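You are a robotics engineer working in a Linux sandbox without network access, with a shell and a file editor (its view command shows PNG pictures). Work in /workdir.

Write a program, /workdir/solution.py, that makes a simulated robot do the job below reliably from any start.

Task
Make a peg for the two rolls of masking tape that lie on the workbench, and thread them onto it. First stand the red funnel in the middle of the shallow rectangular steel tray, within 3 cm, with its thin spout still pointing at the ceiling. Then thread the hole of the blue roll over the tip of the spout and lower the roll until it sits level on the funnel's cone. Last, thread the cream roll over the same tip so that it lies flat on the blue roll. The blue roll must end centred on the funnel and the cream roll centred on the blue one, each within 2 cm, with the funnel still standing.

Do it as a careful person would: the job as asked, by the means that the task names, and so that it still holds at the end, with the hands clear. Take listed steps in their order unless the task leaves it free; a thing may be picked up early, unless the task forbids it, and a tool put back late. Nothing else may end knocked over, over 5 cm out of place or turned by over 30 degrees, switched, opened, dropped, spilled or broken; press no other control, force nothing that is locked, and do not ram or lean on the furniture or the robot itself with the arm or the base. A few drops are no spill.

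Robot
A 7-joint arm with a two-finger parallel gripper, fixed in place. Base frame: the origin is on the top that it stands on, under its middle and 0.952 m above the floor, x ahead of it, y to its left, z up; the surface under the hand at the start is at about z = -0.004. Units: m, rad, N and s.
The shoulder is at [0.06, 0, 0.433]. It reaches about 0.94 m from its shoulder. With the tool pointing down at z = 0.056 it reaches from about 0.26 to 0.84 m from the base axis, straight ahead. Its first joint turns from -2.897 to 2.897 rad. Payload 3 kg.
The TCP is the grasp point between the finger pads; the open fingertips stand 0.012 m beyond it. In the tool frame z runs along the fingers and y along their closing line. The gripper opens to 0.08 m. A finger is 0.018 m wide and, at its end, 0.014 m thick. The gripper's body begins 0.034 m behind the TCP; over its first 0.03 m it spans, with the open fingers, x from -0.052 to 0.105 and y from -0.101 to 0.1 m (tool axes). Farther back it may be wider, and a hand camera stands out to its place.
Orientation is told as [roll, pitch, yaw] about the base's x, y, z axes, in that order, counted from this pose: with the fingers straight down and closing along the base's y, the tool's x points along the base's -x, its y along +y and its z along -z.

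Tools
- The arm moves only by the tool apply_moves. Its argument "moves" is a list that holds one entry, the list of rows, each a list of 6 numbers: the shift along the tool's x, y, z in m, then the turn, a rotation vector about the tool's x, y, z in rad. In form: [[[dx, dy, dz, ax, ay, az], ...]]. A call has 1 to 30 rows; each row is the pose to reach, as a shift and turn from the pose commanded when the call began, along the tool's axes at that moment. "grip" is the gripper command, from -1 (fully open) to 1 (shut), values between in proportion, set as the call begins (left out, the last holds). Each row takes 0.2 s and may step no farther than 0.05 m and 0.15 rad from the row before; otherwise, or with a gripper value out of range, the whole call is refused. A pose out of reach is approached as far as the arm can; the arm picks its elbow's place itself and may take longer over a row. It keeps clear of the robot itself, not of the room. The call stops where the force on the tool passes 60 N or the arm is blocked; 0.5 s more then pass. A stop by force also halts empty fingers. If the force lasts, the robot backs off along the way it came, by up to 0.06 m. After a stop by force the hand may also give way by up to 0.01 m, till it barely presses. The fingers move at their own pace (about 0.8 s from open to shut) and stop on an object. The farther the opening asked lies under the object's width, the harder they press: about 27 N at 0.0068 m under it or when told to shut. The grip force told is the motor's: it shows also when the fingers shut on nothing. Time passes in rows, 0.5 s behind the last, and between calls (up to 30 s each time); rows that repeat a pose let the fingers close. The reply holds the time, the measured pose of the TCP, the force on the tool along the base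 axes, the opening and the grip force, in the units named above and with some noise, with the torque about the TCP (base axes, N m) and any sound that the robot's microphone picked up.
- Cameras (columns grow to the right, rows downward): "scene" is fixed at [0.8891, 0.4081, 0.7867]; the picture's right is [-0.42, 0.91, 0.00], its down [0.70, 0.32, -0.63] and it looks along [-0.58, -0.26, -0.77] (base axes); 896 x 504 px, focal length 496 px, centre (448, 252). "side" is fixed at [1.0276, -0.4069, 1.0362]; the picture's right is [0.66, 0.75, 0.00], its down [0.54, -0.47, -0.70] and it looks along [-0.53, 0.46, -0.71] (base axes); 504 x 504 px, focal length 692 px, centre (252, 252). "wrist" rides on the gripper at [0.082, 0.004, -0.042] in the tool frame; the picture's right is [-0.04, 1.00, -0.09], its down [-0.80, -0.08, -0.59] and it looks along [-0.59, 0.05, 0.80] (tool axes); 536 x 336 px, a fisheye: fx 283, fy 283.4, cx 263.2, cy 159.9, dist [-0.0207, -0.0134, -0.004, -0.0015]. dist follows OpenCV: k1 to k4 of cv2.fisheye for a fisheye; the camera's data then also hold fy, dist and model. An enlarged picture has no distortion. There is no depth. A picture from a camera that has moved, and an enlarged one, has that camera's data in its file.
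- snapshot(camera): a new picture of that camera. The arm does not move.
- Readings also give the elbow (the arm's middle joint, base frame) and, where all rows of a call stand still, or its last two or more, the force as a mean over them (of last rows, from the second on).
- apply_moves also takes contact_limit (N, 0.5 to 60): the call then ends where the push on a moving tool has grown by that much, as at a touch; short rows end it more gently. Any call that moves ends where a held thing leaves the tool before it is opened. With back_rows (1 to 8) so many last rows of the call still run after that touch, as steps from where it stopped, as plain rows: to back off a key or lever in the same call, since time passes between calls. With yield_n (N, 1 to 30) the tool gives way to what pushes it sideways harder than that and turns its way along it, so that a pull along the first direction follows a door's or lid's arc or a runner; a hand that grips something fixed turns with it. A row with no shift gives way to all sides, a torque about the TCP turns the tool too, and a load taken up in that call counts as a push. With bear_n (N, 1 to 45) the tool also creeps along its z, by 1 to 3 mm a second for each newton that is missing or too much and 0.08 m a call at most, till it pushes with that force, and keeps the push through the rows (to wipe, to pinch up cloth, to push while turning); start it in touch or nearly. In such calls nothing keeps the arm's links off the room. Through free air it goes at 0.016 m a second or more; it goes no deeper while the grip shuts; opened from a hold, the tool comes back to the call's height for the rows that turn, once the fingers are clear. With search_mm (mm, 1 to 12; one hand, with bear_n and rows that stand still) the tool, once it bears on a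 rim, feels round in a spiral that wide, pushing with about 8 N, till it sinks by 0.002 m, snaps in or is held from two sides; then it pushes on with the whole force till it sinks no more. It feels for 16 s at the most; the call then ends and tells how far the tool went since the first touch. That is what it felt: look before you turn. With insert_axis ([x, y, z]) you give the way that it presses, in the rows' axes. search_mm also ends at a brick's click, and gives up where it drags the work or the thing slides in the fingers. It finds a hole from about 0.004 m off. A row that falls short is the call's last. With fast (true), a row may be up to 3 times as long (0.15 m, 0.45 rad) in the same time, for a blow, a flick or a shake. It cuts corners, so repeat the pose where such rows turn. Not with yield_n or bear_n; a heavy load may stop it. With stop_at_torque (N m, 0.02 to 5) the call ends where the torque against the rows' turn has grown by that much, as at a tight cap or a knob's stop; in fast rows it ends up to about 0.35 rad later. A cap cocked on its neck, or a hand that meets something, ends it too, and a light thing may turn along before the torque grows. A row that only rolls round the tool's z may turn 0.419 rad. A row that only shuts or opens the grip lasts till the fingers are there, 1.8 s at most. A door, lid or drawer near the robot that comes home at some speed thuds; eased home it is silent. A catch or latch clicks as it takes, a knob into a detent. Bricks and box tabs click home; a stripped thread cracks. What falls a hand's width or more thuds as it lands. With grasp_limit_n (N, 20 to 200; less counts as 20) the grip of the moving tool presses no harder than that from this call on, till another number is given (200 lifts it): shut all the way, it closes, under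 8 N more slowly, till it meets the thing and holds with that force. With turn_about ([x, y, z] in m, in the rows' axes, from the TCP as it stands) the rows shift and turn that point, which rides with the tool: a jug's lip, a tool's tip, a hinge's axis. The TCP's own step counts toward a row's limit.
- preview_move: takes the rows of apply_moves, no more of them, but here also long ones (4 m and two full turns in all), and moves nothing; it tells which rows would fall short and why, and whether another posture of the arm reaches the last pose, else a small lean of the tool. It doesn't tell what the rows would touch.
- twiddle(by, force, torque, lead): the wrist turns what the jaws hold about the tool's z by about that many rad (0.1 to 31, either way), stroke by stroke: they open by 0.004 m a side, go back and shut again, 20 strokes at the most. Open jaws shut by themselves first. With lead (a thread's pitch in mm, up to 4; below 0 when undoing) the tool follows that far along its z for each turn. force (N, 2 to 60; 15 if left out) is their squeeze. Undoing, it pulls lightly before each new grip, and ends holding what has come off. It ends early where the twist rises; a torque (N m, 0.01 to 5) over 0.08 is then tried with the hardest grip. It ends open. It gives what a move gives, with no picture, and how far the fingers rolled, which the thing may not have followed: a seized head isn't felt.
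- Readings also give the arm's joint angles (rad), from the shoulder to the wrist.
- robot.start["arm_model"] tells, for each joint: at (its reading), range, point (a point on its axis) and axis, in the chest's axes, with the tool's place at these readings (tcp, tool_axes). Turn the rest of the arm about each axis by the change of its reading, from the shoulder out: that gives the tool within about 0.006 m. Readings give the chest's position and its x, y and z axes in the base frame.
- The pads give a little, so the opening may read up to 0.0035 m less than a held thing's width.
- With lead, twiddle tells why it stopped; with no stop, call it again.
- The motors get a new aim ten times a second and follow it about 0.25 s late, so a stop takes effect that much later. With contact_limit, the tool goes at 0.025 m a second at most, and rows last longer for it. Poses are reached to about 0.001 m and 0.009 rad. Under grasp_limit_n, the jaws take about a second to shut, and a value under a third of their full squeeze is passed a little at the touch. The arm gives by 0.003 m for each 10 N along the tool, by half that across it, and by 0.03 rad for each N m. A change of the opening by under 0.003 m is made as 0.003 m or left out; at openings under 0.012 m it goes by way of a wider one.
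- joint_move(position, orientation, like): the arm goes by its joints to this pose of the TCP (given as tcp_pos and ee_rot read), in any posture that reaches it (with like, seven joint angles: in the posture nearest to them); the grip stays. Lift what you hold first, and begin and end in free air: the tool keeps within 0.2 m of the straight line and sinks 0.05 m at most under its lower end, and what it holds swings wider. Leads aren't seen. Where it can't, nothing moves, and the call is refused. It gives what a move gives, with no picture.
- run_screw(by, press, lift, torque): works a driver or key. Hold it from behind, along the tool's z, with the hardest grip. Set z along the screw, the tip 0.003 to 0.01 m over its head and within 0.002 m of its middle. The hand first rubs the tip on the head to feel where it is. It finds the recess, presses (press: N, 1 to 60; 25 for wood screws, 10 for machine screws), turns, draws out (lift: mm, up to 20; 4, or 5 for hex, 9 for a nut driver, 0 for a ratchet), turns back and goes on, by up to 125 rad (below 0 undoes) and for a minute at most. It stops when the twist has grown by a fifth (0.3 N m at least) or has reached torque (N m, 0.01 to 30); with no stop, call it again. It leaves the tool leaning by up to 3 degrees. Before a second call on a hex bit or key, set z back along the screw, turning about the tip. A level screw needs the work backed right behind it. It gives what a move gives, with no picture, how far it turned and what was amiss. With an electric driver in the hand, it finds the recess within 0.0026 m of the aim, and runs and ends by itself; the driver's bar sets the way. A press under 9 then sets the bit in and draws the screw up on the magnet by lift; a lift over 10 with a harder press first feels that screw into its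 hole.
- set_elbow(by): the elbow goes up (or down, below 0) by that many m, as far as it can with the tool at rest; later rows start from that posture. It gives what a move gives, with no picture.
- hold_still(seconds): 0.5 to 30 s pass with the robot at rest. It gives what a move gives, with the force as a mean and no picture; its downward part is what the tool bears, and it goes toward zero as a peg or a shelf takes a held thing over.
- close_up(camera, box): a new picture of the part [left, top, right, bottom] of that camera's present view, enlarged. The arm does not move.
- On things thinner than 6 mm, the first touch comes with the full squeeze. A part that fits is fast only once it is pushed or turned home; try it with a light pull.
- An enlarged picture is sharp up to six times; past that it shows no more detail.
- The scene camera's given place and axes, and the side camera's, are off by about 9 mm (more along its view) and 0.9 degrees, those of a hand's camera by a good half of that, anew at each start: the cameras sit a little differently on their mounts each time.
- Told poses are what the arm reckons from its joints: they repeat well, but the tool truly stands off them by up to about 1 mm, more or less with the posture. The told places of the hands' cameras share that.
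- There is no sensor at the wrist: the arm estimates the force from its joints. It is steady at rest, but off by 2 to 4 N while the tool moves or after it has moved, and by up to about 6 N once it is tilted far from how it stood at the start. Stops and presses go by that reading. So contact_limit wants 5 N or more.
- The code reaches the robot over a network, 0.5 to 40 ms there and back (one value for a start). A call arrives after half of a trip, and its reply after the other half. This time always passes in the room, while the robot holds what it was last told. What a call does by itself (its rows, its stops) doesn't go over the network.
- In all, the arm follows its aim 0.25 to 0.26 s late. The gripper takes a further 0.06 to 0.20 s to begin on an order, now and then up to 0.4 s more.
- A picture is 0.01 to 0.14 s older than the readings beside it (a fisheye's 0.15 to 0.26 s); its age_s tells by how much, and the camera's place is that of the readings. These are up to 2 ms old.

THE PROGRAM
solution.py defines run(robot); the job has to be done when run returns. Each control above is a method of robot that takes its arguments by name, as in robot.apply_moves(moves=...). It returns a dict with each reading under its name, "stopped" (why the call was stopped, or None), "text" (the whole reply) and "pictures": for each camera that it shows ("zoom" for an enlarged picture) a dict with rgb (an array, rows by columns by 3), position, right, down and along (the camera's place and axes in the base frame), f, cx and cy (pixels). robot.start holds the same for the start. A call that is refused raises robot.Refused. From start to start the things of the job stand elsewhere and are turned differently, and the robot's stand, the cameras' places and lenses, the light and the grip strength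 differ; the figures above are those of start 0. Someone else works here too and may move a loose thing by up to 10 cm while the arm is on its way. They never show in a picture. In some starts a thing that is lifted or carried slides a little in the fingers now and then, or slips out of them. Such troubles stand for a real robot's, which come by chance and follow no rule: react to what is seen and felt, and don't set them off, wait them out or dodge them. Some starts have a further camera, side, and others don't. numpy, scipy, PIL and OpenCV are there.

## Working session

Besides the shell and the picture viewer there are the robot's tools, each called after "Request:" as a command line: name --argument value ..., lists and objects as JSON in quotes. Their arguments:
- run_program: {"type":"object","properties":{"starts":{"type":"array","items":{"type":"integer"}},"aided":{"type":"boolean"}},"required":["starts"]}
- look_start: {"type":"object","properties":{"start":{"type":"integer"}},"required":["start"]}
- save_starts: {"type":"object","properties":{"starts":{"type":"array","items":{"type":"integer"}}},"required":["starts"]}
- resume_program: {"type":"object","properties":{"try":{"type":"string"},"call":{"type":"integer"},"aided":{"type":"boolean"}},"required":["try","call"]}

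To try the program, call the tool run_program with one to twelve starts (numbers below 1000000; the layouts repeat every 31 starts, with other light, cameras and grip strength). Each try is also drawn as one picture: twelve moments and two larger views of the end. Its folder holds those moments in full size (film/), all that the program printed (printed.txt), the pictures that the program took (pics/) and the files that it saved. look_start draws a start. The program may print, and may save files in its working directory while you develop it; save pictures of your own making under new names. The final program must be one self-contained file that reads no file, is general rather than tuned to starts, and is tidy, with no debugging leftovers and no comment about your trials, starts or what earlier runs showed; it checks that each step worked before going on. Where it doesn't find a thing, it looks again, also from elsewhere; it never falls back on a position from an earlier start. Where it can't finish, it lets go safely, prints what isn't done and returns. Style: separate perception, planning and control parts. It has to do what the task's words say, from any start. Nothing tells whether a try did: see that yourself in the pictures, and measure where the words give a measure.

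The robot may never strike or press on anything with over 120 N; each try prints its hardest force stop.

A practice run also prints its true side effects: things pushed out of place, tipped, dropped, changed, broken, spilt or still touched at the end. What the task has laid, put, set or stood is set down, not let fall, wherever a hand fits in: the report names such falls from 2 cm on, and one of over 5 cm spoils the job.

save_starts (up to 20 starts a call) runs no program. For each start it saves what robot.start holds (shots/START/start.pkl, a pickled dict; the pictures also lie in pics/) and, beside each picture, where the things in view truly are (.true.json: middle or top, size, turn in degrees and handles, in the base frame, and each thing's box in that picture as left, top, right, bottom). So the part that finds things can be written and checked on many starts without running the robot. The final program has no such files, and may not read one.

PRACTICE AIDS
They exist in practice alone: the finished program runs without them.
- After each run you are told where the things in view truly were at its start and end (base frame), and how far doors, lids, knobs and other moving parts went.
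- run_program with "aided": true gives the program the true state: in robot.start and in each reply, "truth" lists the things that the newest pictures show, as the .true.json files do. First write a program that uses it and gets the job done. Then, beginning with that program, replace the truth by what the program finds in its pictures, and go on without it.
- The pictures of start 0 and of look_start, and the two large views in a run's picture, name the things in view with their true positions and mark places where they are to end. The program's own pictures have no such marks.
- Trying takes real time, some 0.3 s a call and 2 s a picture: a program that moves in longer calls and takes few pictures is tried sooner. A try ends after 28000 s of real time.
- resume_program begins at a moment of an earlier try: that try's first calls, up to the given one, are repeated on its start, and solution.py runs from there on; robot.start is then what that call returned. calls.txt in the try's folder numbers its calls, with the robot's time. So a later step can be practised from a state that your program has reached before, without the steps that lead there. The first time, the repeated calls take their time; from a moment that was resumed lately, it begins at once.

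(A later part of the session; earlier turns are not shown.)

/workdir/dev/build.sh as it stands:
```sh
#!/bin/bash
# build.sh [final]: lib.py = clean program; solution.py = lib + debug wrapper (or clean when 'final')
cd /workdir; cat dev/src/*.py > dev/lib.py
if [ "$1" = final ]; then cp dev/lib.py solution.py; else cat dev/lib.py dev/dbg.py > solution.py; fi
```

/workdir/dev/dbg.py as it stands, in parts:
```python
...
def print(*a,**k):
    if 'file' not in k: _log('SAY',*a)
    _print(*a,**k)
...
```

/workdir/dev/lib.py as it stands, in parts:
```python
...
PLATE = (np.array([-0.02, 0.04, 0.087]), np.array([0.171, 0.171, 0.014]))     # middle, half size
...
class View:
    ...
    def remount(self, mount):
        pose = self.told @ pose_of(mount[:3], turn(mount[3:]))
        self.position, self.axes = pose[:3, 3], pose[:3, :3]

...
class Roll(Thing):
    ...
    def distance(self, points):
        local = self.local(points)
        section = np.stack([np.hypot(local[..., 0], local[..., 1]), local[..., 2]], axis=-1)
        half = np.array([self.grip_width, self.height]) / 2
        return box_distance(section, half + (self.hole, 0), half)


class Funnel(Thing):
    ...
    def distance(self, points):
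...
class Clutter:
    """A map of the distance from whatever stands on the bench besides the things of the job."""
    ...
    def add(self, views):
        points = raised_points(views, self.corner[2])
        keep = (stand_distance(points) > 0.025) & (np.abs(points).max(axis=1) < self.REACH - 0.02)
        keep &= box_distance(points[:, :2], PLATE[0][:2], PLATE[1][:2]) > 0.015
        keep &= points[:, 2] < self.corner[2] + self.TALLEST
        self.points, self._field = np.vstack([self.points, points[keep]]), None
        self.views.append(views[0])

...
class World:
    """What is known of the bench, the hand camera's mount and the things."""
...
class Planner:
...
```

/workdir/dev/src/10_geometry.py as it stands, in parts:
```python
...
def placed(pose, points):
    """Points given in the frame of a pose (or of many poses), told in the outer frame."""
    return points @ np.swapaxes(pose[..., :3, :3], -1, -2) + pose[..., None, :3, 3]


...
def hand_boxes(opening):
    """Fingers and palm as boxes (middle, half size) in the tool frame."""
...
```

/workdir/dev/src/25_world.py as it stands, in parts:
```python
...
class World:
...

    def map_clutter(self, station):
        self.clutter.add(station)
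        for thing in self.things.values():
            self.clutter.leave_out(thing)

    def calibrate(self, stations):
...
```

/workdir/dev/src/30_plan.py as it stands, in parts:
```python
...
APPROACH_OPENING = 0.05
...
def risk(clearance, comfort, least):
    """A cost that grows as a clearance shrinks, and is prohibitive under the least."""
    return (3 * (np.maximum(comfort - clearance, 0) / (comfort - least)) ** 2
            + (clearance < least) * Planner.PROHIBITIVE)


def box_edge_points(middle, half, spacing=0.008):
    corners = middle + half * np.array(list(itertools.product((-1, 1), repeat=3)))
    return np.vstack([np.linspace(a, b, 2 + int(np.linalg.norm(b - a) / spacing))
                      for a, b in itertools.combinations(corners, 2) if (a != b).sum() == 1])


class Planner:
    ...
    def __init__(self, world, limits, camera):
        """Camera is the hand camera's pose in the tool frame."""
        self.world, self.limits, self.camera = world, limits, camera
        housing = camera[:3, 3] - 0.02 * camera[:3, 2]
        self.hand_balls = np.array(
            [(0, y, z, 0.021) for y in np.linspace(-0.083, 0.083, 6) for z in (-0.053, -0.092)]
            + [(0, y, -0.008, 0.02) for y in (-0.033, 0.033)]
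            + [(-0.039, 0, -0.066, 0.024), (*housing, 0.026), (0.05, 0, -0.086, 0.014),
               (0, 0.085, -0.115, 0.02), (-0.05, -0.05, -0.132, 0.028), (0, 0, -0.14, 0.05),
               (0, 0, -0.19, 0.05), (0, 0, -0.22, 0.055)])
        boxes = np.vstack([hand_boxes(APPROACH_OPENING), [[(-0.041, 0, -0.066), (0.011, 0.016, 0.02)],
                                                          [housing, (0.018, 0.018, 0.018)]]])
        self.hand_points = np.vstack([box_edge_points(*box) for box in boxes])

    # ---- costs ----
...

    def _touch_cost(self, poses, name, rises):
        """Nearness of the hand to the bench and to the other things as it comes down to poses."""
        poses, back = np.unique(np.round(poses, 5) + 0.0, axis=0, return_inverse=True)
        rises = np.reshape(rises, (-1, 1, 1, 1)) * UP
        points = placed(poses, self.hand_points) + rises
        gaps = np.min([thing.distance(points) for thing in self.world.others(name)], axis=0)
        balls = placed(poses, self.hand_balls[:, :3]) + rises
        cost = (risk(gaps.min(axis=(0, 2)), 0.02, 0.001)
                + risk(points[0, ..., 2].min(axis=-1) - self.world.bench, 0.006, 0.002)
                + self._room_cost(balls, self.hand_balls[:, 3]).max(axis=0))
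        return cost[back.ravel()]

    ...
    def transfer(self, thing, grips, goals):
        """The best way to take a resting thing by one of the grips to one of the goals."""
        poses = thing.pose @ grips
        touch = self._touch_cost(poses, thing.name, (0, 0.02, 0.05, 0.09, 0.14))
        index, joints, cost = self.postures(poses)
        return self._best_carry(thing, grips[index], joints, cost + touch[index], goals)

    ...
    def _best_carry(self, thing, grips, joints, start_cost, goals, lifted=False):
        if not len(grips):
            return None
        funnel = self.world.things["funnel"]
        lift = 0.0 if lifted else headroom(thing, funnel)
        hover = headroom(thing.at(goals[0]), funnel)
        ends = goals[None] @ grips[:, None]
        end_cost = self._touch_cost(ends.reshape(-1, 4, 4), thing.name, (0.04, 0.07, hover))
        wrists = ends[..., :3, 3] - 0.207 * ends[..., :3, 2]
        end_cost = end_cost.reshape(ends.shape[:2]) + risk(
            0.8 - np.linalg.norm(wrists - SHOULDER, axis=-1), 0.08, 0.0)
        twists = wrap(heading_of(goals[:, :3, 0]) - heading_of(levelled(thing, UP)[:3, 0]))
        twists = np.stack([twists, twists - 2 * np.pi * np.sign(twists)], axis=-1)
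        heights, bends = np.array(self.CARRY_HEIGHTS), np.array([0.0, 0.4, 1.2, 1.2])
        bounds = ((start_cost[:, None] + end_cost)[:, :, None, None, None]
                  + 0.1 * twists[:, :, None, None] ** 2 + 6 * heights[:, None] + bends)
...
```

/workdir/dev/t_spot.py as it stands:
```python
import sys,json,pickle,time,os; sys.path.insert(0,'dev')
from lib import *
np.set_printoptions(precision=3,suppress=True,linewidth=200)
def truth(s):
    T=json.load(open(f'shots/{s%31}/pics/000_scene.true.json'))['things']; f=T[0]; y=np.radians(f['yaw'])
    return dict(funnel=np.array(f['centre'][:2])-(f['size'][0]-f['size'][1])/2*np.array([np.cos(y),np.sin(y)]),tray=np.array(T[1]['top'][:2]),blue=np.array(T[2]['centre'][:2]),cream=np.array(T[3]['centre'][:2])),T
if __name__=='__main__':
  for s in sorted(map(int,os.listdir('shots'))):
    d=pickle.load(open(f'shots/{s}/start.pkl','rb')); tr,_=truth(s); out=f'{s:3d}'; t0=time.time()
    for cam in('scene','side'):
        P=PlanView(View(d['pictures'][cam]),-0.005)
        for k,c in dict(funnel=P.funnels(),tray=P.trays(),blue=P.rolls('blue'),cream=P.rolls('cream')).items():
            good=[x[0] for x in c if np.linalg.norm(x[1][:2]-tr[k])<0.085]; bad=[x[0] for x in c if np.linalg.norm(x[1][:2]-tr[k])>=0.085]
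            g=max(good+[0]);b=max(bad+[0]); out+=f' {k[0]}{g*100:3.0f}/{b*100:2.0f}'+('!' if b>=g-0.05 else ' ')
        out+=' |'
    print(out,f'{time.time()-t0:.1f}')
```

```bash
cd /workdir && python - <<'EOF'
p='dev/src/30_plan.py'; s=open(p).read()
s=s.replace("""        boxes = np.vstack([hand_boxes(APPROACH_OPENING), [[(-0.041, 0, -0.066), (0.011, 0.016, 0.02)],
                                                          [housing, (0.018, 0.018, 0.018)]]])
        self.hand_points = np.vstack([box_edge_points(*box) for box in boxes])
""","""        self.fittings = np.array([[(-0.041, 0, -0.066), (0.011, 0.016, 0.02)],
                                  [housing, (0.018, 0.018, 0.018)]])
""")
s=s.replace("def _touch_cost(self, poses, name, rises):","def _touch_cost(self, poses, name, opening, rises):")
s=s.replace("""        points = placed(poses, self.hand_points) + rises
""","""        boxes = np.vstack([hand_boxes(opening), self.fittings])
        points = placed(poses, np.vstack([box_edge_points(*box) for box in boxes])) + rises
""")
s=s.replace("self._touch_cost(poses, thing.name, (0,","self._touch_cost(poses, thing.name, APPROACH_OPENING, (0,")
s=s.replace("thing.name, (0.04, 0.07, hover))","thing.name, thing.grip_width,\n                                    (0.025, 0.06, hover))")
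s=s.replace("risk(gaps.min(axis=(0, 2)), 0.02, 0.001)","risk(gaps.min(axis=(0, 2)), 0.012, 0.001)")
open(p,'w').write(s)
EOF
dev/build.sh; timeout 570 python dev/t_plan.py | grep -v -e funnel -e looks
```

```text
   blue [ 0.23  0.12 -0.  ] 3.9s cost 1.51 head 180->150 lean 50 zmax 0.18 q [ 0.25  0.73  0.01  2.6   0.3   0.7  -0.06]
   cream [ 0.2  -0.06 -0.  ] 7.5s cost 2.11 head -150->-165 lean 50 zmax 0.18 q [-0.32  0.73  0.06  2.62 -0.97  0.77  0.25]
   blue [ 0.47  0.34 -0.  ] 0.3s cost 1.42 head -60->-60 lean 50 zmax 0.17 q [ 0.9   1.05 -0.01  1.62 -0.92  1.1  -0.49]
   cream [ 0.31 -0.05 -0.  ] 0.3s cost 0.99 head 90->90 lean 50 zmax 0.17 q [-0.46  0.75  0.    2.44  1.15  0.85 -0.05]
   blue [ 0.26 -0.07 -0.01] 0.3s cost 1.83 head 150->150 lean 50 zmax 0.16 q [-0.24  0.76 -0.    2.48  0.31  0.78 -0.04]
   cream [ 0.17 -0.16 -0.01] 6.5s cost 2.67 head 165->135 lean 50 zmax 0.16 q [-0.82  0.76 -0.04  2.5  -0.63  0.76  0.06]
   blue [ 0.23 -0.15 -0.01] 0.3s cost 0.89 head 75->75 lean 50 zmax 0.18 q [-0.9   0.76 -0.03  2.44  0.96  0.85 -0.08]
   cream [ 0.34  0.1  -0.01] 0.3s cost 0.44 head 120->120 lean 50 zmax 0.18 q [-0.03  0.75 -0.01  2.54  1.12  0.81 -0.17]
   blue [ 0.79 -0.06 -0.  ] 0.3s cost 0.71 head 90->90 lean 50 zmax 0.19 q [-0.31  1.3   0.05  1.13  0.85  1.2   0.76]
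   cream [ 0.95  0.01 -0.  ] 0.1s None
   blue [ 0.25  0.09 -0.  ] 0.3s cost 1.02 head -165->-165 lean 50 zmax 0.18 q [ 0.56  0.74 -0.01  2.48  0.31  0.8  -0.04]
   cream [ 0.24 -0.1  -0.  ] 0.3s cost 0.76 head 165->165 lean 50 zmax 0.18 q [-0.59  0.74 -0.    2.49 -0.35  0.8   0.03]
   blue [ 0.17  0.33 -0.01] 0.3s cost 0.81 head -75->-75 lean 50 zmax 0.18 q [ 1.54  0.82 -0.04  2.19 -0.27  0.99 -0.08]
   cream [ 0.26  0.13 -0.01] 0.3s cost 0.49 head 120->120 lean 50 zmax 0.18 q [ 0.19  0.75  0.03  2.51  1.36  0.82 -0.14]
   blue [ 0.1  -0.21 -0.01] 0.3s cost 2.36 head 90->120 lean 50 zmax 0.16 q [-1.29  0.77 -0.01  2.46  0.3   0.79 -0.04]
   cream [-0.06 -0.21 -0.01] 0.3s cost 1.97 head 105->105 lean 50 zmax 0.16 q [-1.94  0.78 -0.03  2.41 -0.66  0.83  0.01]
   blue [ 0.3   0.07 -0.01] 0.3s cost 1.85 head 135->135 lean 50 zmax 0.16 q [-0.04  0.75 -0.05  2.55  0.83  0.78 -0.18]
   cream [ 0.42 -0.03 -0.01] 0.3s cost 1.35 head 135->135 lean 50 zmax 0.16 q [-0.18  0.88 -0.    2.04  0.52  1.06  0.14]
   blue [ 0.19 -0.32 -0.  ] 0.3s cost 0.83 head 60->60 lean 50 zmax 0.18 q [-1.51  0.77  0.02  2.3   0.56  0.92  0.07]
   cream [ 0.02 -0.43 -0.  ] 0.3s cost 0.54 head 30->30 lean 50 zmax 0.18 q [-1.81  0.96  0.01  1.81  0.65  1.15  0.3 ]
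   blue [ 0.7   0.49 -0.  ] 0.3s cost 0.94 head 105->120 lean 50 zmax 0.18 q [0.48 1.36 0.1  1.05 1.1  0.86 0.99]
   cream [ 0.56  0.62 -0.  ] 0.3s cost 0.80 head 75->135 lean 50 zmax 0.18 q [0.77 1.45 0.15 0.91 1.5  0.29 1.18]
   blue [ 0.13  0.29 -0.  ] 1.3s cost 2.73 head -60->-60 lean 50 zmax 0.16 q [ 1.43  0.8   0.01  2.25 -0.62  0.95 -0.06]
   cream [ 0.21  0.14 -0.  ] 5.0s cost 3.13 head -165->-165 lean 50 zmax 0.16 q [ 0.47  0.74 -0.01  2.56  0.24  0.72 -0.06]
   blue [ 0.26  0.38 -0.01] 0.3s cost 1.17 head -30->-30 lean 50 zmax 0.17 q [ 1.37  0.8   0.    2.27 -1.19  0.9  -0.08]
   cream [ 0.28  0.17 -0.01] 0.3s cost 0.79 head 180->180 lean 50 zmax 0.17 q [ 0.36  0.77  0.    2.4   0.37  0.84 -0.02]
   blue [ 0.27  0.04 -0.  ] 0.3s cost 0.78 head 90->90 lean 50 zmax 0.19 q [-0.24  0.72  0.02  2.59  1.48  0.83 -0.21]
   cream [ 0.28 -0.21 -0.  ] 0.3s cost 0.44 head 105->105 lean 50 zmax 0.19 q [-0.79  0.8  -0.01  2.21  0.47  1.    0.08]
   blue [ 0.54  0.41 -0.01] 0.3s cost 1.84 head -60->-60 lean 50 zmax 0.17 q [ 0.89  1.35 -0.    1.04 -0.84  1.29 -0.74]
   cream [ 0.46  0.53 -0.01] 0.3s cost 1.35 head -45->-45 lean 50 zmax 0.17 q [ 1.14  1.15 -0.    1.42 -0.9   1.16 -0.59]
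   blue [ 0.03 -0.22 -0.  ] 0.3s cost 1.10 head 15->15 lean 50 zmax 0.18 q [-1.9   0.74 -0.03  2.48  1.02  0.85 -0.1 ]
   cream [-0.16 -0.3  -0.  ] 0.3s cost 0.66 head 15->15 lean 50 zmax 0.18 q [-2.28  0.88 -0.01  1.99  0.51  1.11  0.16]
   blue [ 0.31  0.14 -0.01] 0.3s cost 2.17 head 180->180 lean 50 zmax 0.16 q [ 0.46  0.81 -0.    2.26  0.44  0.94  0.04]
   cream [ 0.27 -0.03 -0.01] 0.3s cost 1.66 head 150->150 lean 50 zmax 0.16 q [-0.35  0.76 -0.02  2.53  0.2   0.73 -0.06]
   blue [ 0.01 -0.33 -0.  ] 0.4s cost 1.44 head 45->45 lean 50 zmax 0.17 q [-1.95  0.79 -0.02  2.26  0.37  0.96  0.03]
   cream [-0.08 -0.2  -0.  ] 8.0s cost 2.41 head 105->75 lean 50 zmax 0.17 q [-2.01  0.75 -0.04  2.41 -0.72  0.84 -0.  ]
   blue [ 0.32  0.17 -0.01] 0.4s cost 0.82 head -90->-90 lean 50 zmax 0.18 q [ 0.76  0.81 -0.02  2.23 -0.76  0.93 -0.1 ]
   cream [ 0.26 -0.21 -0.01] 0.4s cost 0.49 head 180->180 lean 50 zmax 0.18 q [-0.7   0.8  -0.    2.26 -0.66  0.93 -0.07]
   blue [ 0.23  0.15 -0.01] 1.3s cost 1.38 head 180->150 lean 50 zmax 0.18 q [ 0.33  0.74  0.03  2.56  0.39  0.71 -0.06]
   cream [ 0.34 -0.03 -0.01] 0.3s cost 0.44 head 135->135 lean 50 zmax 0.18 q [-0.42  0.76  0.    2.41  0.37  0.85 -0.01]
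```

Request:
run_program --starts '[8]' --aided true

```text
start 8: the program ran to its end; ended at 213 s after 182 calls; force stops 0; side effects: none; picture: runs/009_start8/film.png
truly, at the start (base frame, m): funnel middle [0.61, 0.414, 0.053], turned -138.0 degrees; drip tray top [0.483, 0.179, -0.003], turned -14.0 degrees; masking tape middle [0.302, 0.066, 0.005], turned 167.0 degrees; masking tape middle [0.416, -0.033, 0.005], turned -103.0 degrees; jointing paste tube middle [0.3, 0.416, 0.006], turned 26.0 degrees; yellow oil can middle [0.181, 0.405, 0.022], turned 154.0 degrees; red screwdriver middle [0.25, 0.44, -0.001], turned -144.0 degrees; yellow spout middle [0.218, 0.346, -0.002], turned 9.0 degrees; oil can trigger middle [0.168, 0.467, 0.043], turned to -0.0 degrees (shut 0.0, open 12.0); steel drip tray middle [0.483, 0.179, 0.002], turned -14.0 degrees; small screw middle [0.233, 0.464, -0.003], turned -53.0 degrees; oily rag middle [0.237, 0.458, -0.005], its own corners [[0.238, 0.278, -0.006], [0.458, 0.47, -0.006], [0.142, 0.632, -0.006], [0.046, 0.378, -0.006]], 100% lying open; black pump head middle [0.176, 0.435, 0.018], turned 154.0 degrees; crumpled tissue middle [0.335, 0.573, 0.001], its own corners [[0.334, 0.535, -0.005], [0.357, 0.563, -0.005], [0.352, 0.619, -0.006], [0.309, 0.559, -0.005]], 91% lying open; pump outlet middle [0.161, 0.496, 0.025], turned to -0.0 degrees (shut 0.0, open 4.0); thickest hex key middle [0.332, 0.576, -0.003], turned 136.0 degrees
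truly, at the end (base frame, m): funnel middle [0.475, 0.18, 0.057], turned 174.0 degrees; drip tray top [0.483, 0.179, -0.003], turned -14.0 degrees; masking tape middle [0.302, 0.066, 0.005], turned 167.0 degrees; masking tape middle [0.416, -0.033, 0.005], turned -103.0 degrees; lid middle [0.25, -0.144, 0.201], turned -112.0 degrees
truly, parts that move: oil can trigger turns from 0 (shut) to 12 (open) degrees: -0 at the start, -0 to -0 on the way, -0 at the end; pump outlet turns from 0 (shut) to 4 (open) degrees: -0 at the start, -0 to -0 on the way, -0 at the end
funnel: there is no clear way to carry it
blue: there is no clear way to take it
blue: there is no clear way to take it
blue: there is no clear way to take it
blue: there is no clear way to take it
blue: there is no clear way to take it
blue: there is no clear way to take it
blue: there is no clear way to take it
blue: there is no clear way to take it
blue: there is no clear way to take it
blue: there is no clear way to take it
blue: there is no clear way to take it
blue: there is no clear way to take it
undone ['blue', 'cream']
```

```bash
cd /workdir && head -60 runs/009_start8/log.txt | cut -c1-230; tail -5 runs/009_start8/log.txt
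```

```text
[51] measure v23 q0.92 0.5s funnel [618.2 421.7  -6.7] tilt 0.0 ERR [1.4 0.9 0.4] tilt 0 dyaw 3 [ 55.5 120.2]
[51] measure v23 q0.91 0.2s tray [483.7 179.5  -6.7] tilt 0.0 [95.4 66.3 16.7]
[51] measure v23 q0.99 0.4s blue [302.9  66.8  -6.7] tilt 0.0 ERR [0.9 0.8 0.3] tilt 0 [54.1 36.5 24. ]
[51] measure v23 q0.97 0.3s cream [417.  -32.1  -6.7] tilt 0.0 ERR [1.  0.9 0.4] tilt 0 [54.3 36.8 24.2]
[51] calibrate True 8 [ 4.   0.9 -8.6 -2.7  0.3  0.2] bench -6.7 6.6s
[51] plan funnel 6.5s cost 10.26 head 120->41 lean 30 zmax 0.25 zmid 0.25 q [ 0.9  1.1 -0.4  1.4  1.1  1.   0.9]
[70] follow_resting v24 q0.96 0.1s funnel [618.5 421.5  -6.2] tilt 0.0 ERR [1.7 0.6 0.9] tilt 0 dyaw 3 
[71]   #65 apply_moves {'grip': -0.25} [0.6182, 0.4221, 0.2083] F [-1.4, -0.8, 0.3] w 0.0499 0.1  [] 
[73] follow_resting v25 q0.97 0.1s funnel [618.8 421.2  -5.8] tilt 0.0 ERR [1.4 1.  1.3] tilt 0 dyaw -2 
[76]   #69 apply_moves {'grip': 1.0} [0.6193, 0.4211, 0.0891] F [-1.1, 1.6, 0.3] w 0.0161 29.9  [] 
[78] follow_held v26 q0.97 0.0s funnel [618.6 422.1  29.3] tilt 0.1 ERR [0.2 1.  0.4] tilt 0 dyaw -2 
[78] plan funnel 0.4s None
[78] SAY funnel: there is no clear way to carry it
[79]   #72 apply_moves {'grip': -0.15} [0.6181, 0.4211, 0.1244] F [-0.4, 1.5, -0.2] w 0.046 0.1  [] 
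[84]   #75 apply_moves {'grip': -1.0} [0.6186, 0.4214, 0.3899] F [0.5, 0.8, 1.1] w 0.08 0.1  [] 
[91] find_anyhow v28 q0.94 0.1s funnel [618.  422.   -4.6] tilt 0.3 ERR [0.1 0.5 2.6] tilt 0 dyaw 3 
[91] follow_resting v28 q0.90 0.0s tray [483.7 179.6  -6.6] tilt 0.0 
[91] find_anyhow v28 q0.90 0.1s tray [483.7 179.6  -6.6] tilt 0.0 
[91] plan funnel 6.5s cost 6.31 head -0->-49 lean 15 zmax 0.25 zmid 0.25 q [ 0.6  0.9  0.   1.6 -0.5  0.4 -2.1]
[103] follow_resting v29 q0.88 0.1s funnel [617.9 421.4  -4.6] tilt 0.3 ERR [ 0.1 -0.2  2.5] tilt 0 dyaw 3 
[105]   #87 apply_moves {'grip': -0.25} [0.6179, 0.4223, 0.2104] F [-1.1, -0.5, 0.6] w 0.0499 0.0  [] 
[107] follow_resting v30 q0.95 0.1s funnel [617.8 420.6  -5.1] tilt 0.3 ERR [ 0.  -0.9  2. ] tilt 0 dyaw 3 
[110]   #91 apply_moves {'grip': 1.0} [0.6179, 0.4211, 0.0902] F [-1.8, -0.3, 2.0] w 0.0159 28.5  [] 
[112] follow_held v31 q0.97 0.0s funnel [616.9 419.2  28.2] tilt 0.4 ERR [-0.6 -0.4  0.4] tilt 0 dyaw 2 
[112] plan funnel 0.3s cost 3.83 head 0->-48 lean 15 zmax 0.25 zmid 0.25 q [ 0.6  0.8  0.1  1.7 -0.5  0.5 -2.1]
[118] follow_held v32 q1.00 0.0s funnel [483.1 180.8  30.1] tilt 0.3 ERR [-0.6  0.1  0.2] tilt 0 dyaw 2 
[118] follow_resting v32 q1.00 0.0s tray [482.4 179.1  -6.4] tilt 0.0 ERR [-0.6  0.1 -0.1] tilt 0 
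[119] follow_held v33 q0.98 0.0s funnel [482.  179.6  21.6] tilt 0.3 ERR [-0.8 -0.  -0.3] tilt 0 dyaw 2 
[119] follow_resting v33 q1.00 0.0s tray [482.2 179.1  -6.3] tilt 0.0 ERR [-0.8  0.1  0. ] tilt 0 
[124]   #99 apply_moves {'contact_limit': 5} [0.4843, 0.1799, 0.0939] F [-0.8, 0.7, 2.5] w 0.0159 29.0 stopped in row 15: the force on the tool changed by as much as was ask [] 
[125]   #100 apply_moves {'grip': -0.15} [0.4843, 0.1798, 0.0939] F [-0.7, 0.8, 1.7] w 0.0459 0.1  [] 
[130]   #103 apply_moves {'grip': -1.0} [0.4852, 0.1799, 0.3907] F [0.2, -0.4, 1.0] w 0.08 0.0  [] 
[137] find_anyhow v35 q0.98 0.1s funnel [484.3 180.   -5.2] tilt 2.4 ERR [-0.1  3.1 -2.1] tilt 0 dyaw 2 
[137] follow_resting v35 q1.00 0.0s tray [483.5 179.4  -6.2] tilt 0.0 
[137] find_anyhow v35 q1.00 0.1s tray [483.5 179.4  -6.2] tilt 0.0 
[137] plan blue 0.4s None
[137] SAY blue: there is no clear way to take it
[144] find_anyhow v37 q0.99 0.1s blue [303.1  66.7  -6. ] tilt 0.4 ERR [1.1 0.6 1. ] tilt 0 
[144] follow_resting v37 q0.96 0.0s tray [483.8 179.3  -6.2] tilt 0.0 
[144] find_anyhow v37 q0.96 0.0s tray [483.8 179.3  -6.2] tilt 0.0 
[144] find_anyhow v37 q0.97 0.1s funnel [485.8 180.3  -5. ] tilt 1.0 ERR [ 1.3  1.9 -1.9] tilt 0 dyaw 2 
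[144] plan blue 0.4s None
[144] SAY blue: there is no clear way to take it
[151] find_anyhow v39 q1.00 0.1s blue [302.8  66.9  -6.3] tilt 0.8 ERR [0.9 0.8 0.7] tilt 0 
[151] follow_resting v39 q0.97 0.0s tray [483.8 179.4  -6.2] tilt 0.0 
[151] find_anyhow v39 q0.97 0.0s tray [483.8 179.4  -6.2] tilt 0.0 
[151] find_anyhow v39 q0.95 0.1s funnel [485.8 180.5  -5.4] tilt 0.7 ERR [ 1.3  1.8 -2.2] tilt 0 dyaw 2 
[151] plan blue 0.1s None
[151] SAY blue: there is no clear way to take it
[157] find_anyhow v41 q1.00 0.1s blue [302.6  66.9  -6. ] tilt 0.6 ERR [0.7 0.8 1. ] tilt 0 
[157] follow_resting v41 q0.96 0.0s tray [483.5 179.4  -6.2] tilt 0.0 
[157] find_anyhow v41 q0.96 0.1s tray [483.5 179.4  -6.2] tilt 0.0 
[157] find_anyhow v41 q0.99 0.1s funnel [485.6 180.5  -5.4] tilt 0.8 ERR [ 1.   2.  -2.3] tilt 0 dyaw 2 
[157] plan blue 0.1s None
[157] SAY blue: there is no clear way to take it
[163] find_anyhow v43 q0.99 0.1s blue [302.6  66.8  -6.1] tilt 0.9 ERR [0.8 0.7 0.9] tilt 0 
[163] follow_resting v43 q0.96 0.0s tray [483.6 179.3  -6.2] tilt 0.0 
[163] find_anyhow v43 q0.96 0.1s tray [483.6 179.3  -6.2] tilt 0.0 
[163] find_anyhow v43 q0.97 0.1s funnel [485.7 180.5  -5.6] tilt 0.9 ERR [ 1.1  2.  -2.5] tilt 0 dyaw 2 
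[163] plan blue 0.1s None
[213] END funnel [485.7 180.5  -5.1] tilt 1.0 ERR [ 1.2  2.2 -2. ] tilt 0 dyaw 2
[213] END tray [483.7 179.4  -6. ] tilt 0.0
[213] END blue [302.8  66.7  -5.9] tilt 0.5 ERR [0.9 0.7 1.1] tilt 0
[213] END cream [417.  -32.1  -6.7] tilt 0.0 ERR [1.  0.9 0.4] tilt 0
[213] real 223s
```

View /workdir/runs/009_start8/film.png

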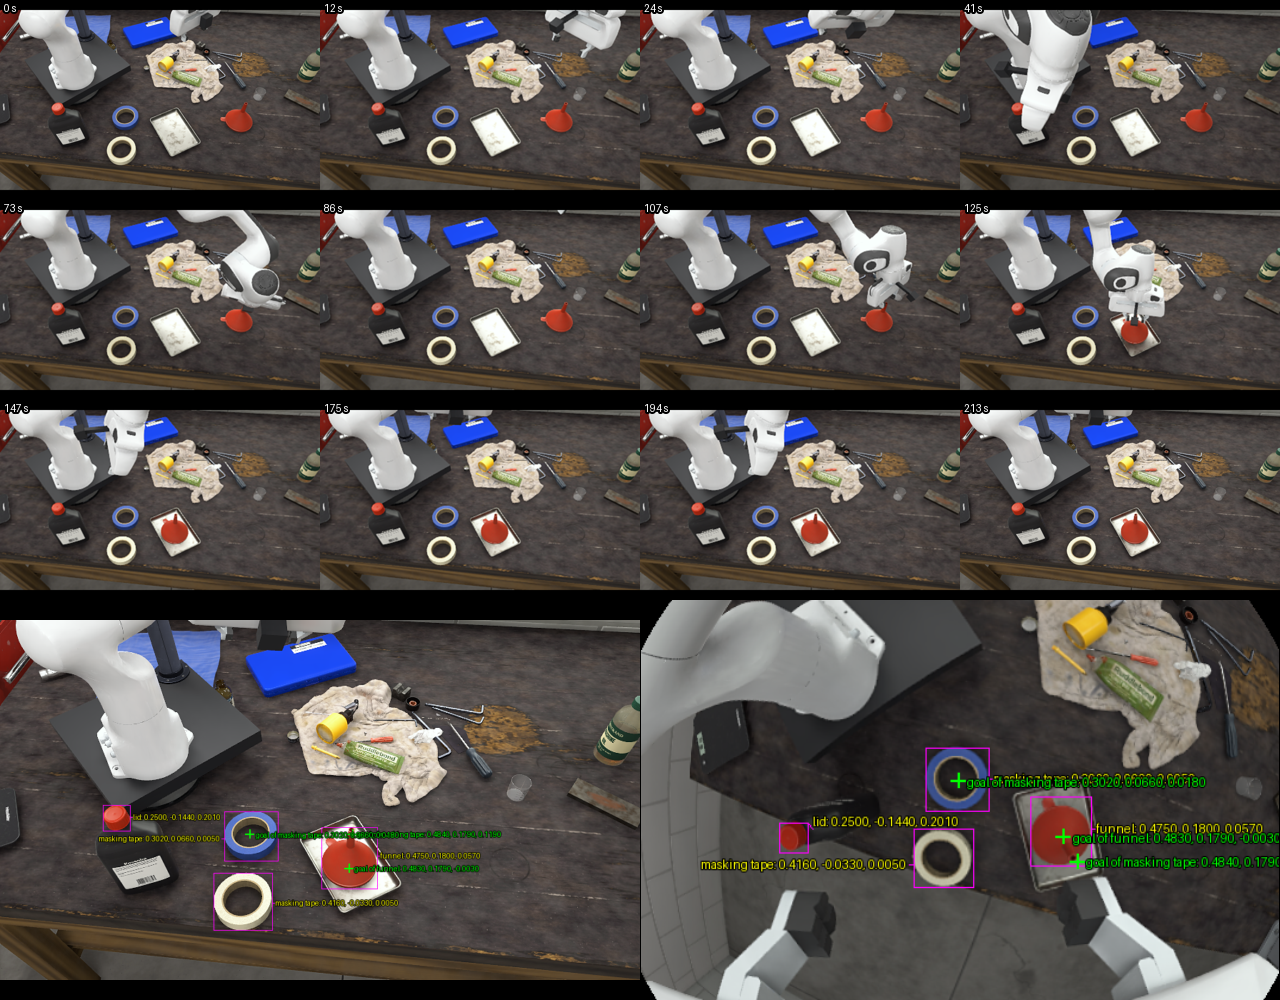

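```bash
cd /workdir && cat > dev/ld.py <<'EOF'
import sys,pickle,time,json,glob; sys.path.insert(0,'/workdir/dev')
import lib
from lib import *
np.set_printoptions(precision=3,suppress=True,linewidth=200)
def th(x):
    t=object.__new__(getattr(lib,x[0])); t.__dict__.update(x[1]); return t
def load(run):
    d=pickle.load(open(glob.glob(f'/workdir/runs/{run}*/dbg.pkl')[0] if '_' not in run else f'/workdir/runs/{run}/dbg.pkl','rb'))
    V=[]
    for x in d['views']:
        v=object.__new__(View); v.__dict__.update(x); v.rgb=v.rgb.astype(np.float32); V.append(v)
    w=World(); w.bench=d['bench']; w.mount=d['mount']; w.things={k:th(x) for k,x in d['things'].items()}
    w.clutter=Clutter(w.bench)
    if d['points'] is not None: w.clutter.points=d['points']; w.clutter.views=[V[i] for i in d['cviews']]
    return d,V,w,Planner(w,d['limits'],d['camera'])
def cmap(w,name='/tmp/map.png',things=None):
    c=w.clutter; c.distance(np.zeros((1,3))); F=c._field
    tops=(F<0.001).sum(-1); im=cv2.applyColorMap(np.clip(tops*8,0,255).astype(np.uint8),cv2.COLORMAP_JET); im[tops==0]=40
    im[(tops==0)&(np.abs(F[...,25]-0.075)<1e-6)]=90
    k=5; im=cv2.resize(im,None,fx=k,fy=k,interpolation=cv2.INTER_NEAREST)
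    px=lambda p:(int((p[1]-c.corner[1])/c.CELL*k+k/2),int((p[0]-c.corner[0])/c.CELL*k+k/2))
    for p in c.points[::2]: im[px(p)[::-1]]=255
    for t in (things or w.things).values(): cv2.circle(im,px(t.position),int(t.radius/c.CELL*k),(0,255,0),1)
    cv2.rectangle(im,px(PLATE[0]-PLATE[1]),px(PLATE[0]+PLATE[1]),(255,0,255),1)
    im=im[450:,150:-150]
    if name: cv2.imwrite(name,im)
    return im
EOF
python - <<'EOF'
import sys; sys.path.insert(0,'/workdir/dev')
from ld import *
d,V,w,P=load('009'); cmap(w,things={k:th(x) for k,x in d['plans'][0].items()}); print(len(d['points']))
EOF
```

```text
1072
```

View /tmp/map.png

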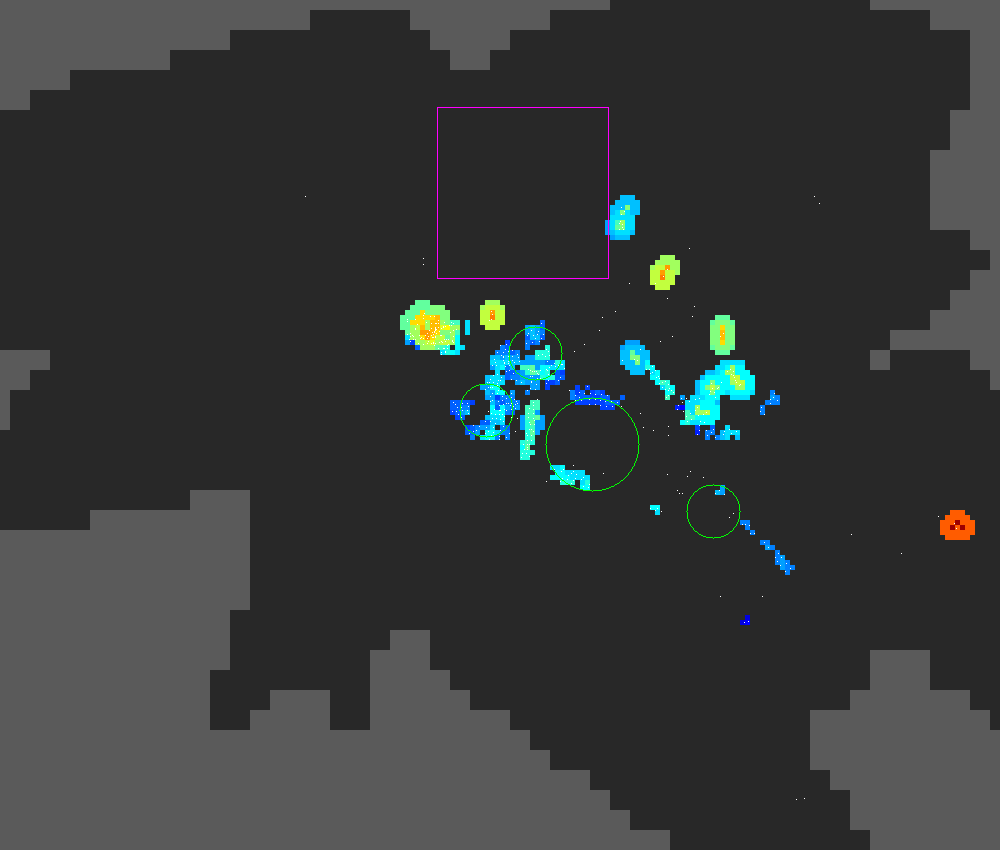

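```bash
cd /workdir && python - <<'EOF'
p='dev/src/25_world.py'; s=open(p).read()
s=s.replace("""    def map_clutter(self, station):
        self.clutter.add(station)
""","""    def map_clutter(self, station):
        for view in station:
            view.remount(self.mount)
        self.clutter.add(station)
""")
open(p,'w').write(s)
EOF
dev/build.sh; python - <<'EOF'
import sys; sys.path.insert(0,'/workdir/dev')
from ld import *
d,V,w,P=load('009'); w.things={k:th(x) for k,x in d['plans'][0].items()}; w.clutter=Clutter(w.bench)
for i in range(8): w.map_clutter(V[3*i:3*i+3])
cmap(w); print(len(w.clutter.points))
cv2.imwrite('/tmp/a.png',np.vstack([np.hstack([cv2.resize(V[3*(4*r+i)].rgb[...,::-1],None,fx=0.7,fy=0.7,interpolation=cv2.INTER_AREA) for i in range(4)]) for r in range(2)]))
EOF
```

```text
932[ WARN:0@3.204] global loadsave.cpp:1063 imwrite_ Unsupported depth image for selected encoder is fallbacked to CV_8U.
```

View /tmp/map.png

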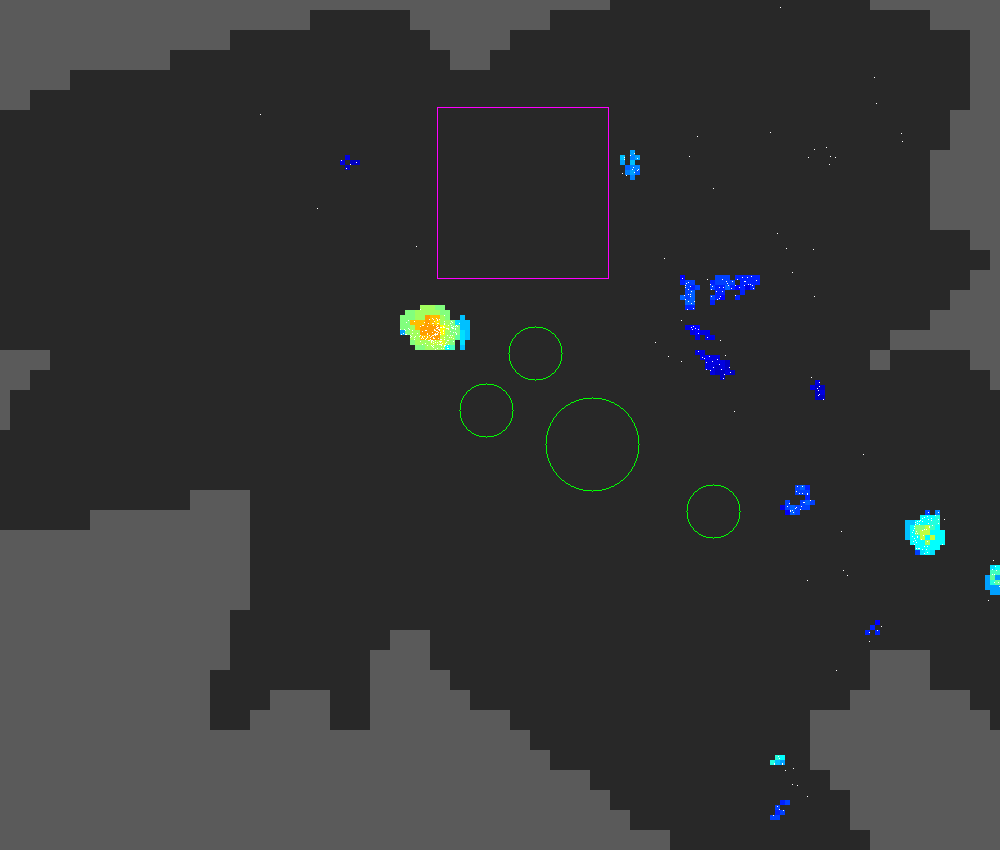

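View /tmp/a.png

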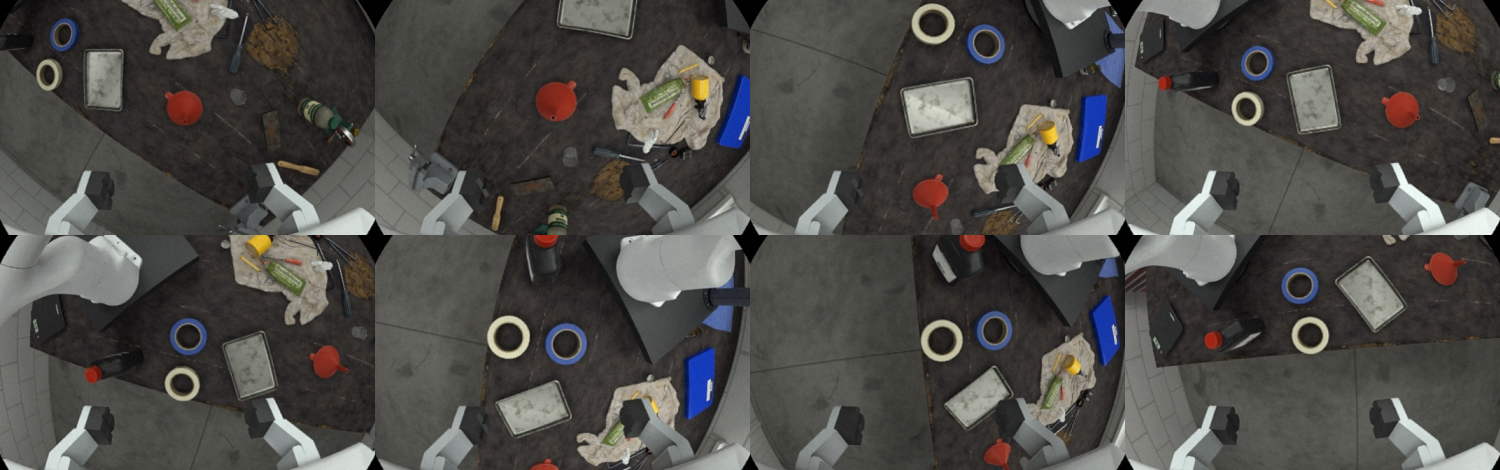

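Request:
run_program --starts '[8,0]' --aided true

```text
start 8: the program ran to its end; ended at 253 s after 218 calls; force stops 0; side effects: masking tape was dropped, not set down; picture: runs/010_start8/film.png
truly, at the start (base frame, m): funnel middle [0.61, 0.414, 0.053], turned -138.0 degrees; drip tray top [0.483, 0.179, -0.003], turned -14.0 degrees; masking tape middle [0.302, 0.066, 0.005], turned 167.0 degrees; masking tape middle [0.416, -0.033, 0.005], turned -103.0 degrees; jointing paste tube middle [0.3, 0.416, 0.006], turned 26.0 degrees; yellow oil can middle [0.181, 0.405, 0.022], turned 154.0 degrees; red screwdriver middle [0.25, 0.44, -0.001], turned -144.0 degrees; yellow spout middle [0.218, 0.346, -0.002], turned 9.0 degrees; oil can trigger middle [0.168, 0.467, 0.043], turned to -0.0 degrees (shut 0.0, open 12.0); steel drip tray middle [0.483, 0.179, 0.002], turned -14.0 degrees; small screw middle [0.233, 0.464, -0.003], turned -53.0 degrees; oily rag middle [0.237, 0.458, -0.005], its own corners [[0.238, 0.278, -0.006], [0.458, 0.47, -0.006], [0.142, 0.632, -0.006], [0.046, 0.378, -0.006]], 100% lying open; black pump head middle [0.176, 0.435, 0.018], turned 154.0 degrees; crumpled tissue middle [0.335, 0.573, 0.001], its own corners [[0.334, 0.535, -0.005], [0.357, 0.563, -0.005], [0.352, 0.619, -0.006], [0.309, 0.559, -0.005]], 91% lying open; pump outlet middle [0.161, 0.496, 0.025], turned to -0.0 degrees (shut 0.0, open 4.0); thickest hex key middle [0.332, 0.576, -0.003], turned 136.0 degrees
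truly, at the end (base frame, m): funnel middle [0.472, 0.188, 0.057], turned -178.0 degrees; drip tray top [0.483, 0.18, -0.003], turned -14.0 degrees; masking tape middle [0.483, 0.185, 0.041], turned 122.0 degrees; masking tape middle [0.485, 0.181, 0.065], turned -72.0 degrees; steel drip tray middle [0.483, 0.18, 0.002], turned -14.0 degrees
truly, parts that move: oil can trigger turns from 0 (shut) to 12 (open) degrees: -0 at the start, -0 to -0 on the way, -0 at the end; pump outlet turns from 0 (shut) to 4 (open) degrees: -0 at the start, -0 to -0 on the way, -0 at the end
cream: the funnel is not where it was
cream: it is no longer where it was
cream: it is no longer where it was
funnel: there is no clear way to take it
funnel: there is no clear way to take it
funnel: there is no clear way to take it
funnel: there is no clear way to take it
funnel: there is no clear way to take it
funnel: there is no clear way to take it
funnel: there is no clear way to take it
funnel: there is no clear way to take it
funnel: there is no clear way to take it
undone ['funnel', 'cream']

start 0: the program ran to its end; ended at 87 s after 79 calls; force stops 0; side effects: drip tray was pushed out of place; funnel is still touched; picture: runs/010_start0/film.png
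truly, at the start (base frame, m): funnel middle [0.686, 0.172, 0.063], turned -80.0 degrees; drip tray top [0.498, 0.072, 0.0], turned -59.0 degrees; masking tape middle [0.229, 0.119, 0.009], turned -140.0 degrees; masking tape middle [0.197, -0.059, 0.009], turned -84.0 degrees; yellow oil can middle [0.307, 0.492, 0.028], turned 110.0 degrees; yellow spout middle [0.301, 0.415, 0.002], turned -28.0 degrees; jointing paste tube middle [0.42, 0.422, 0.01], turned -11.0 degrees; oil can trigger middle [0.337, 0.555, 0.051], turned to -0.0 degrees (shut 0.0, open 12.0); metal bottle cap middle [0.2, 0.45, 0.004], turned 7.0 degrees; black pump head middle [0.323, 0.521, 0.023], turned 111.0 degrees; red screwdriver middle [0.392, 0.477, 0.003], turned 171.0 degrees; oily rag middle [0.392, 0.502, -0.002], its own corners [[0.273, 0.341, -0.004], [0.597, 0.364, -0.004], [0.424, 0.72, -0.004], [0.169, 0.558, -0.003]], 100% lying open; pump outlet middle [0.351, 0.586, 0.031], turned to -0.0 degrees (shut 0.0, open 4.0); cotton bud middle [0.251, 0.564, 0.0], turned -47.0 degrees; thinnest hex key middle [0.467, 0.572, -0.001], turned 87.0 degrees
truly, at the end (base frame, m): funnel middle [0.286, -0.044, 0.076], turned -81.0 degrees; drip tray top [0.261, -0.046, 0.0], turned -65.0 degrees; masking tape middle [0.222, 0.122, 0.009], turned -142.0 degrees; masking tape middle [0.135, -0.092, 0.009], turned -80.0 degrees; steel drip tray middle [0.261, -0.046, 0.005], turned -65.0 degrees
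truly, parts that move: oil can trigger turns from 0 (shut) to 12 (open) degrees: -0 at the start, -0 to -0 on the way, -0 at the end; pump outlet turns from 0 (shut) to 4 (open) degrees: -0 at the start, -0 to -0 on the way, -0 at the end
funnel: the arm fell short
Traceback (most recent call last):
  File "solution.py", line 1305, in work
    self.put_in_place(name)
    ~~~~~~~~~~~~~~~~~^^^^^^
  File "solution.py", line 1376, in put_in_place
    self.set_down(name)
    ~~~~~~~~~~~~~^^^^^^
  File "solution.py", line 1437, in set_down
    self.arm.follow([shifted(target, 0.02 * UP)], speed=0.03)
    ~~~~~~~~~~~~~~~^^^^^^^^^^^^^^^^^^^^^^^^^^^^^^^^^^^^^^^^^^
  File "solution.py", line 1248, in follow
    raise Setback(self.reading["stopped"] or "the arm fell short")
<run_path>.Setback: the arm fell short

During handling of the above exception, another exception occurred:

Traceback (most recent call last):
  File "solution.py", line 1504, in run
    try: _run(_Robot(robot))
         ~~~~^^^^^^^^^^^^^^^
  File "solution.py", line 1454, in run
    job.work()
    ~~~~~~~~^^
  File "solution.py", line 1308, in work
    self.let_go()
    ~~~~~~~~~~~^^
  File "solution.py", line 1449, in let_go
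    self.release()
    ~~~~~~~~~~~~^^
  File "solution.py", line 1445, in release
    self.arm.follow([shifted(self.arm.pose, 0.03 * UP)], speed=0.04)
    ~~~~~~~~~~~~~~~^^^^^^^^^^^^^^^^^^^^^^^^^^^^^^^^^^^^^^^^^^^^^^^^^
  File "solution.py", line 1248, in follow
    raise Setback(self.reading["stopped"] or "the arm fell short")
<run_path>.Setback: the arm fell short
```

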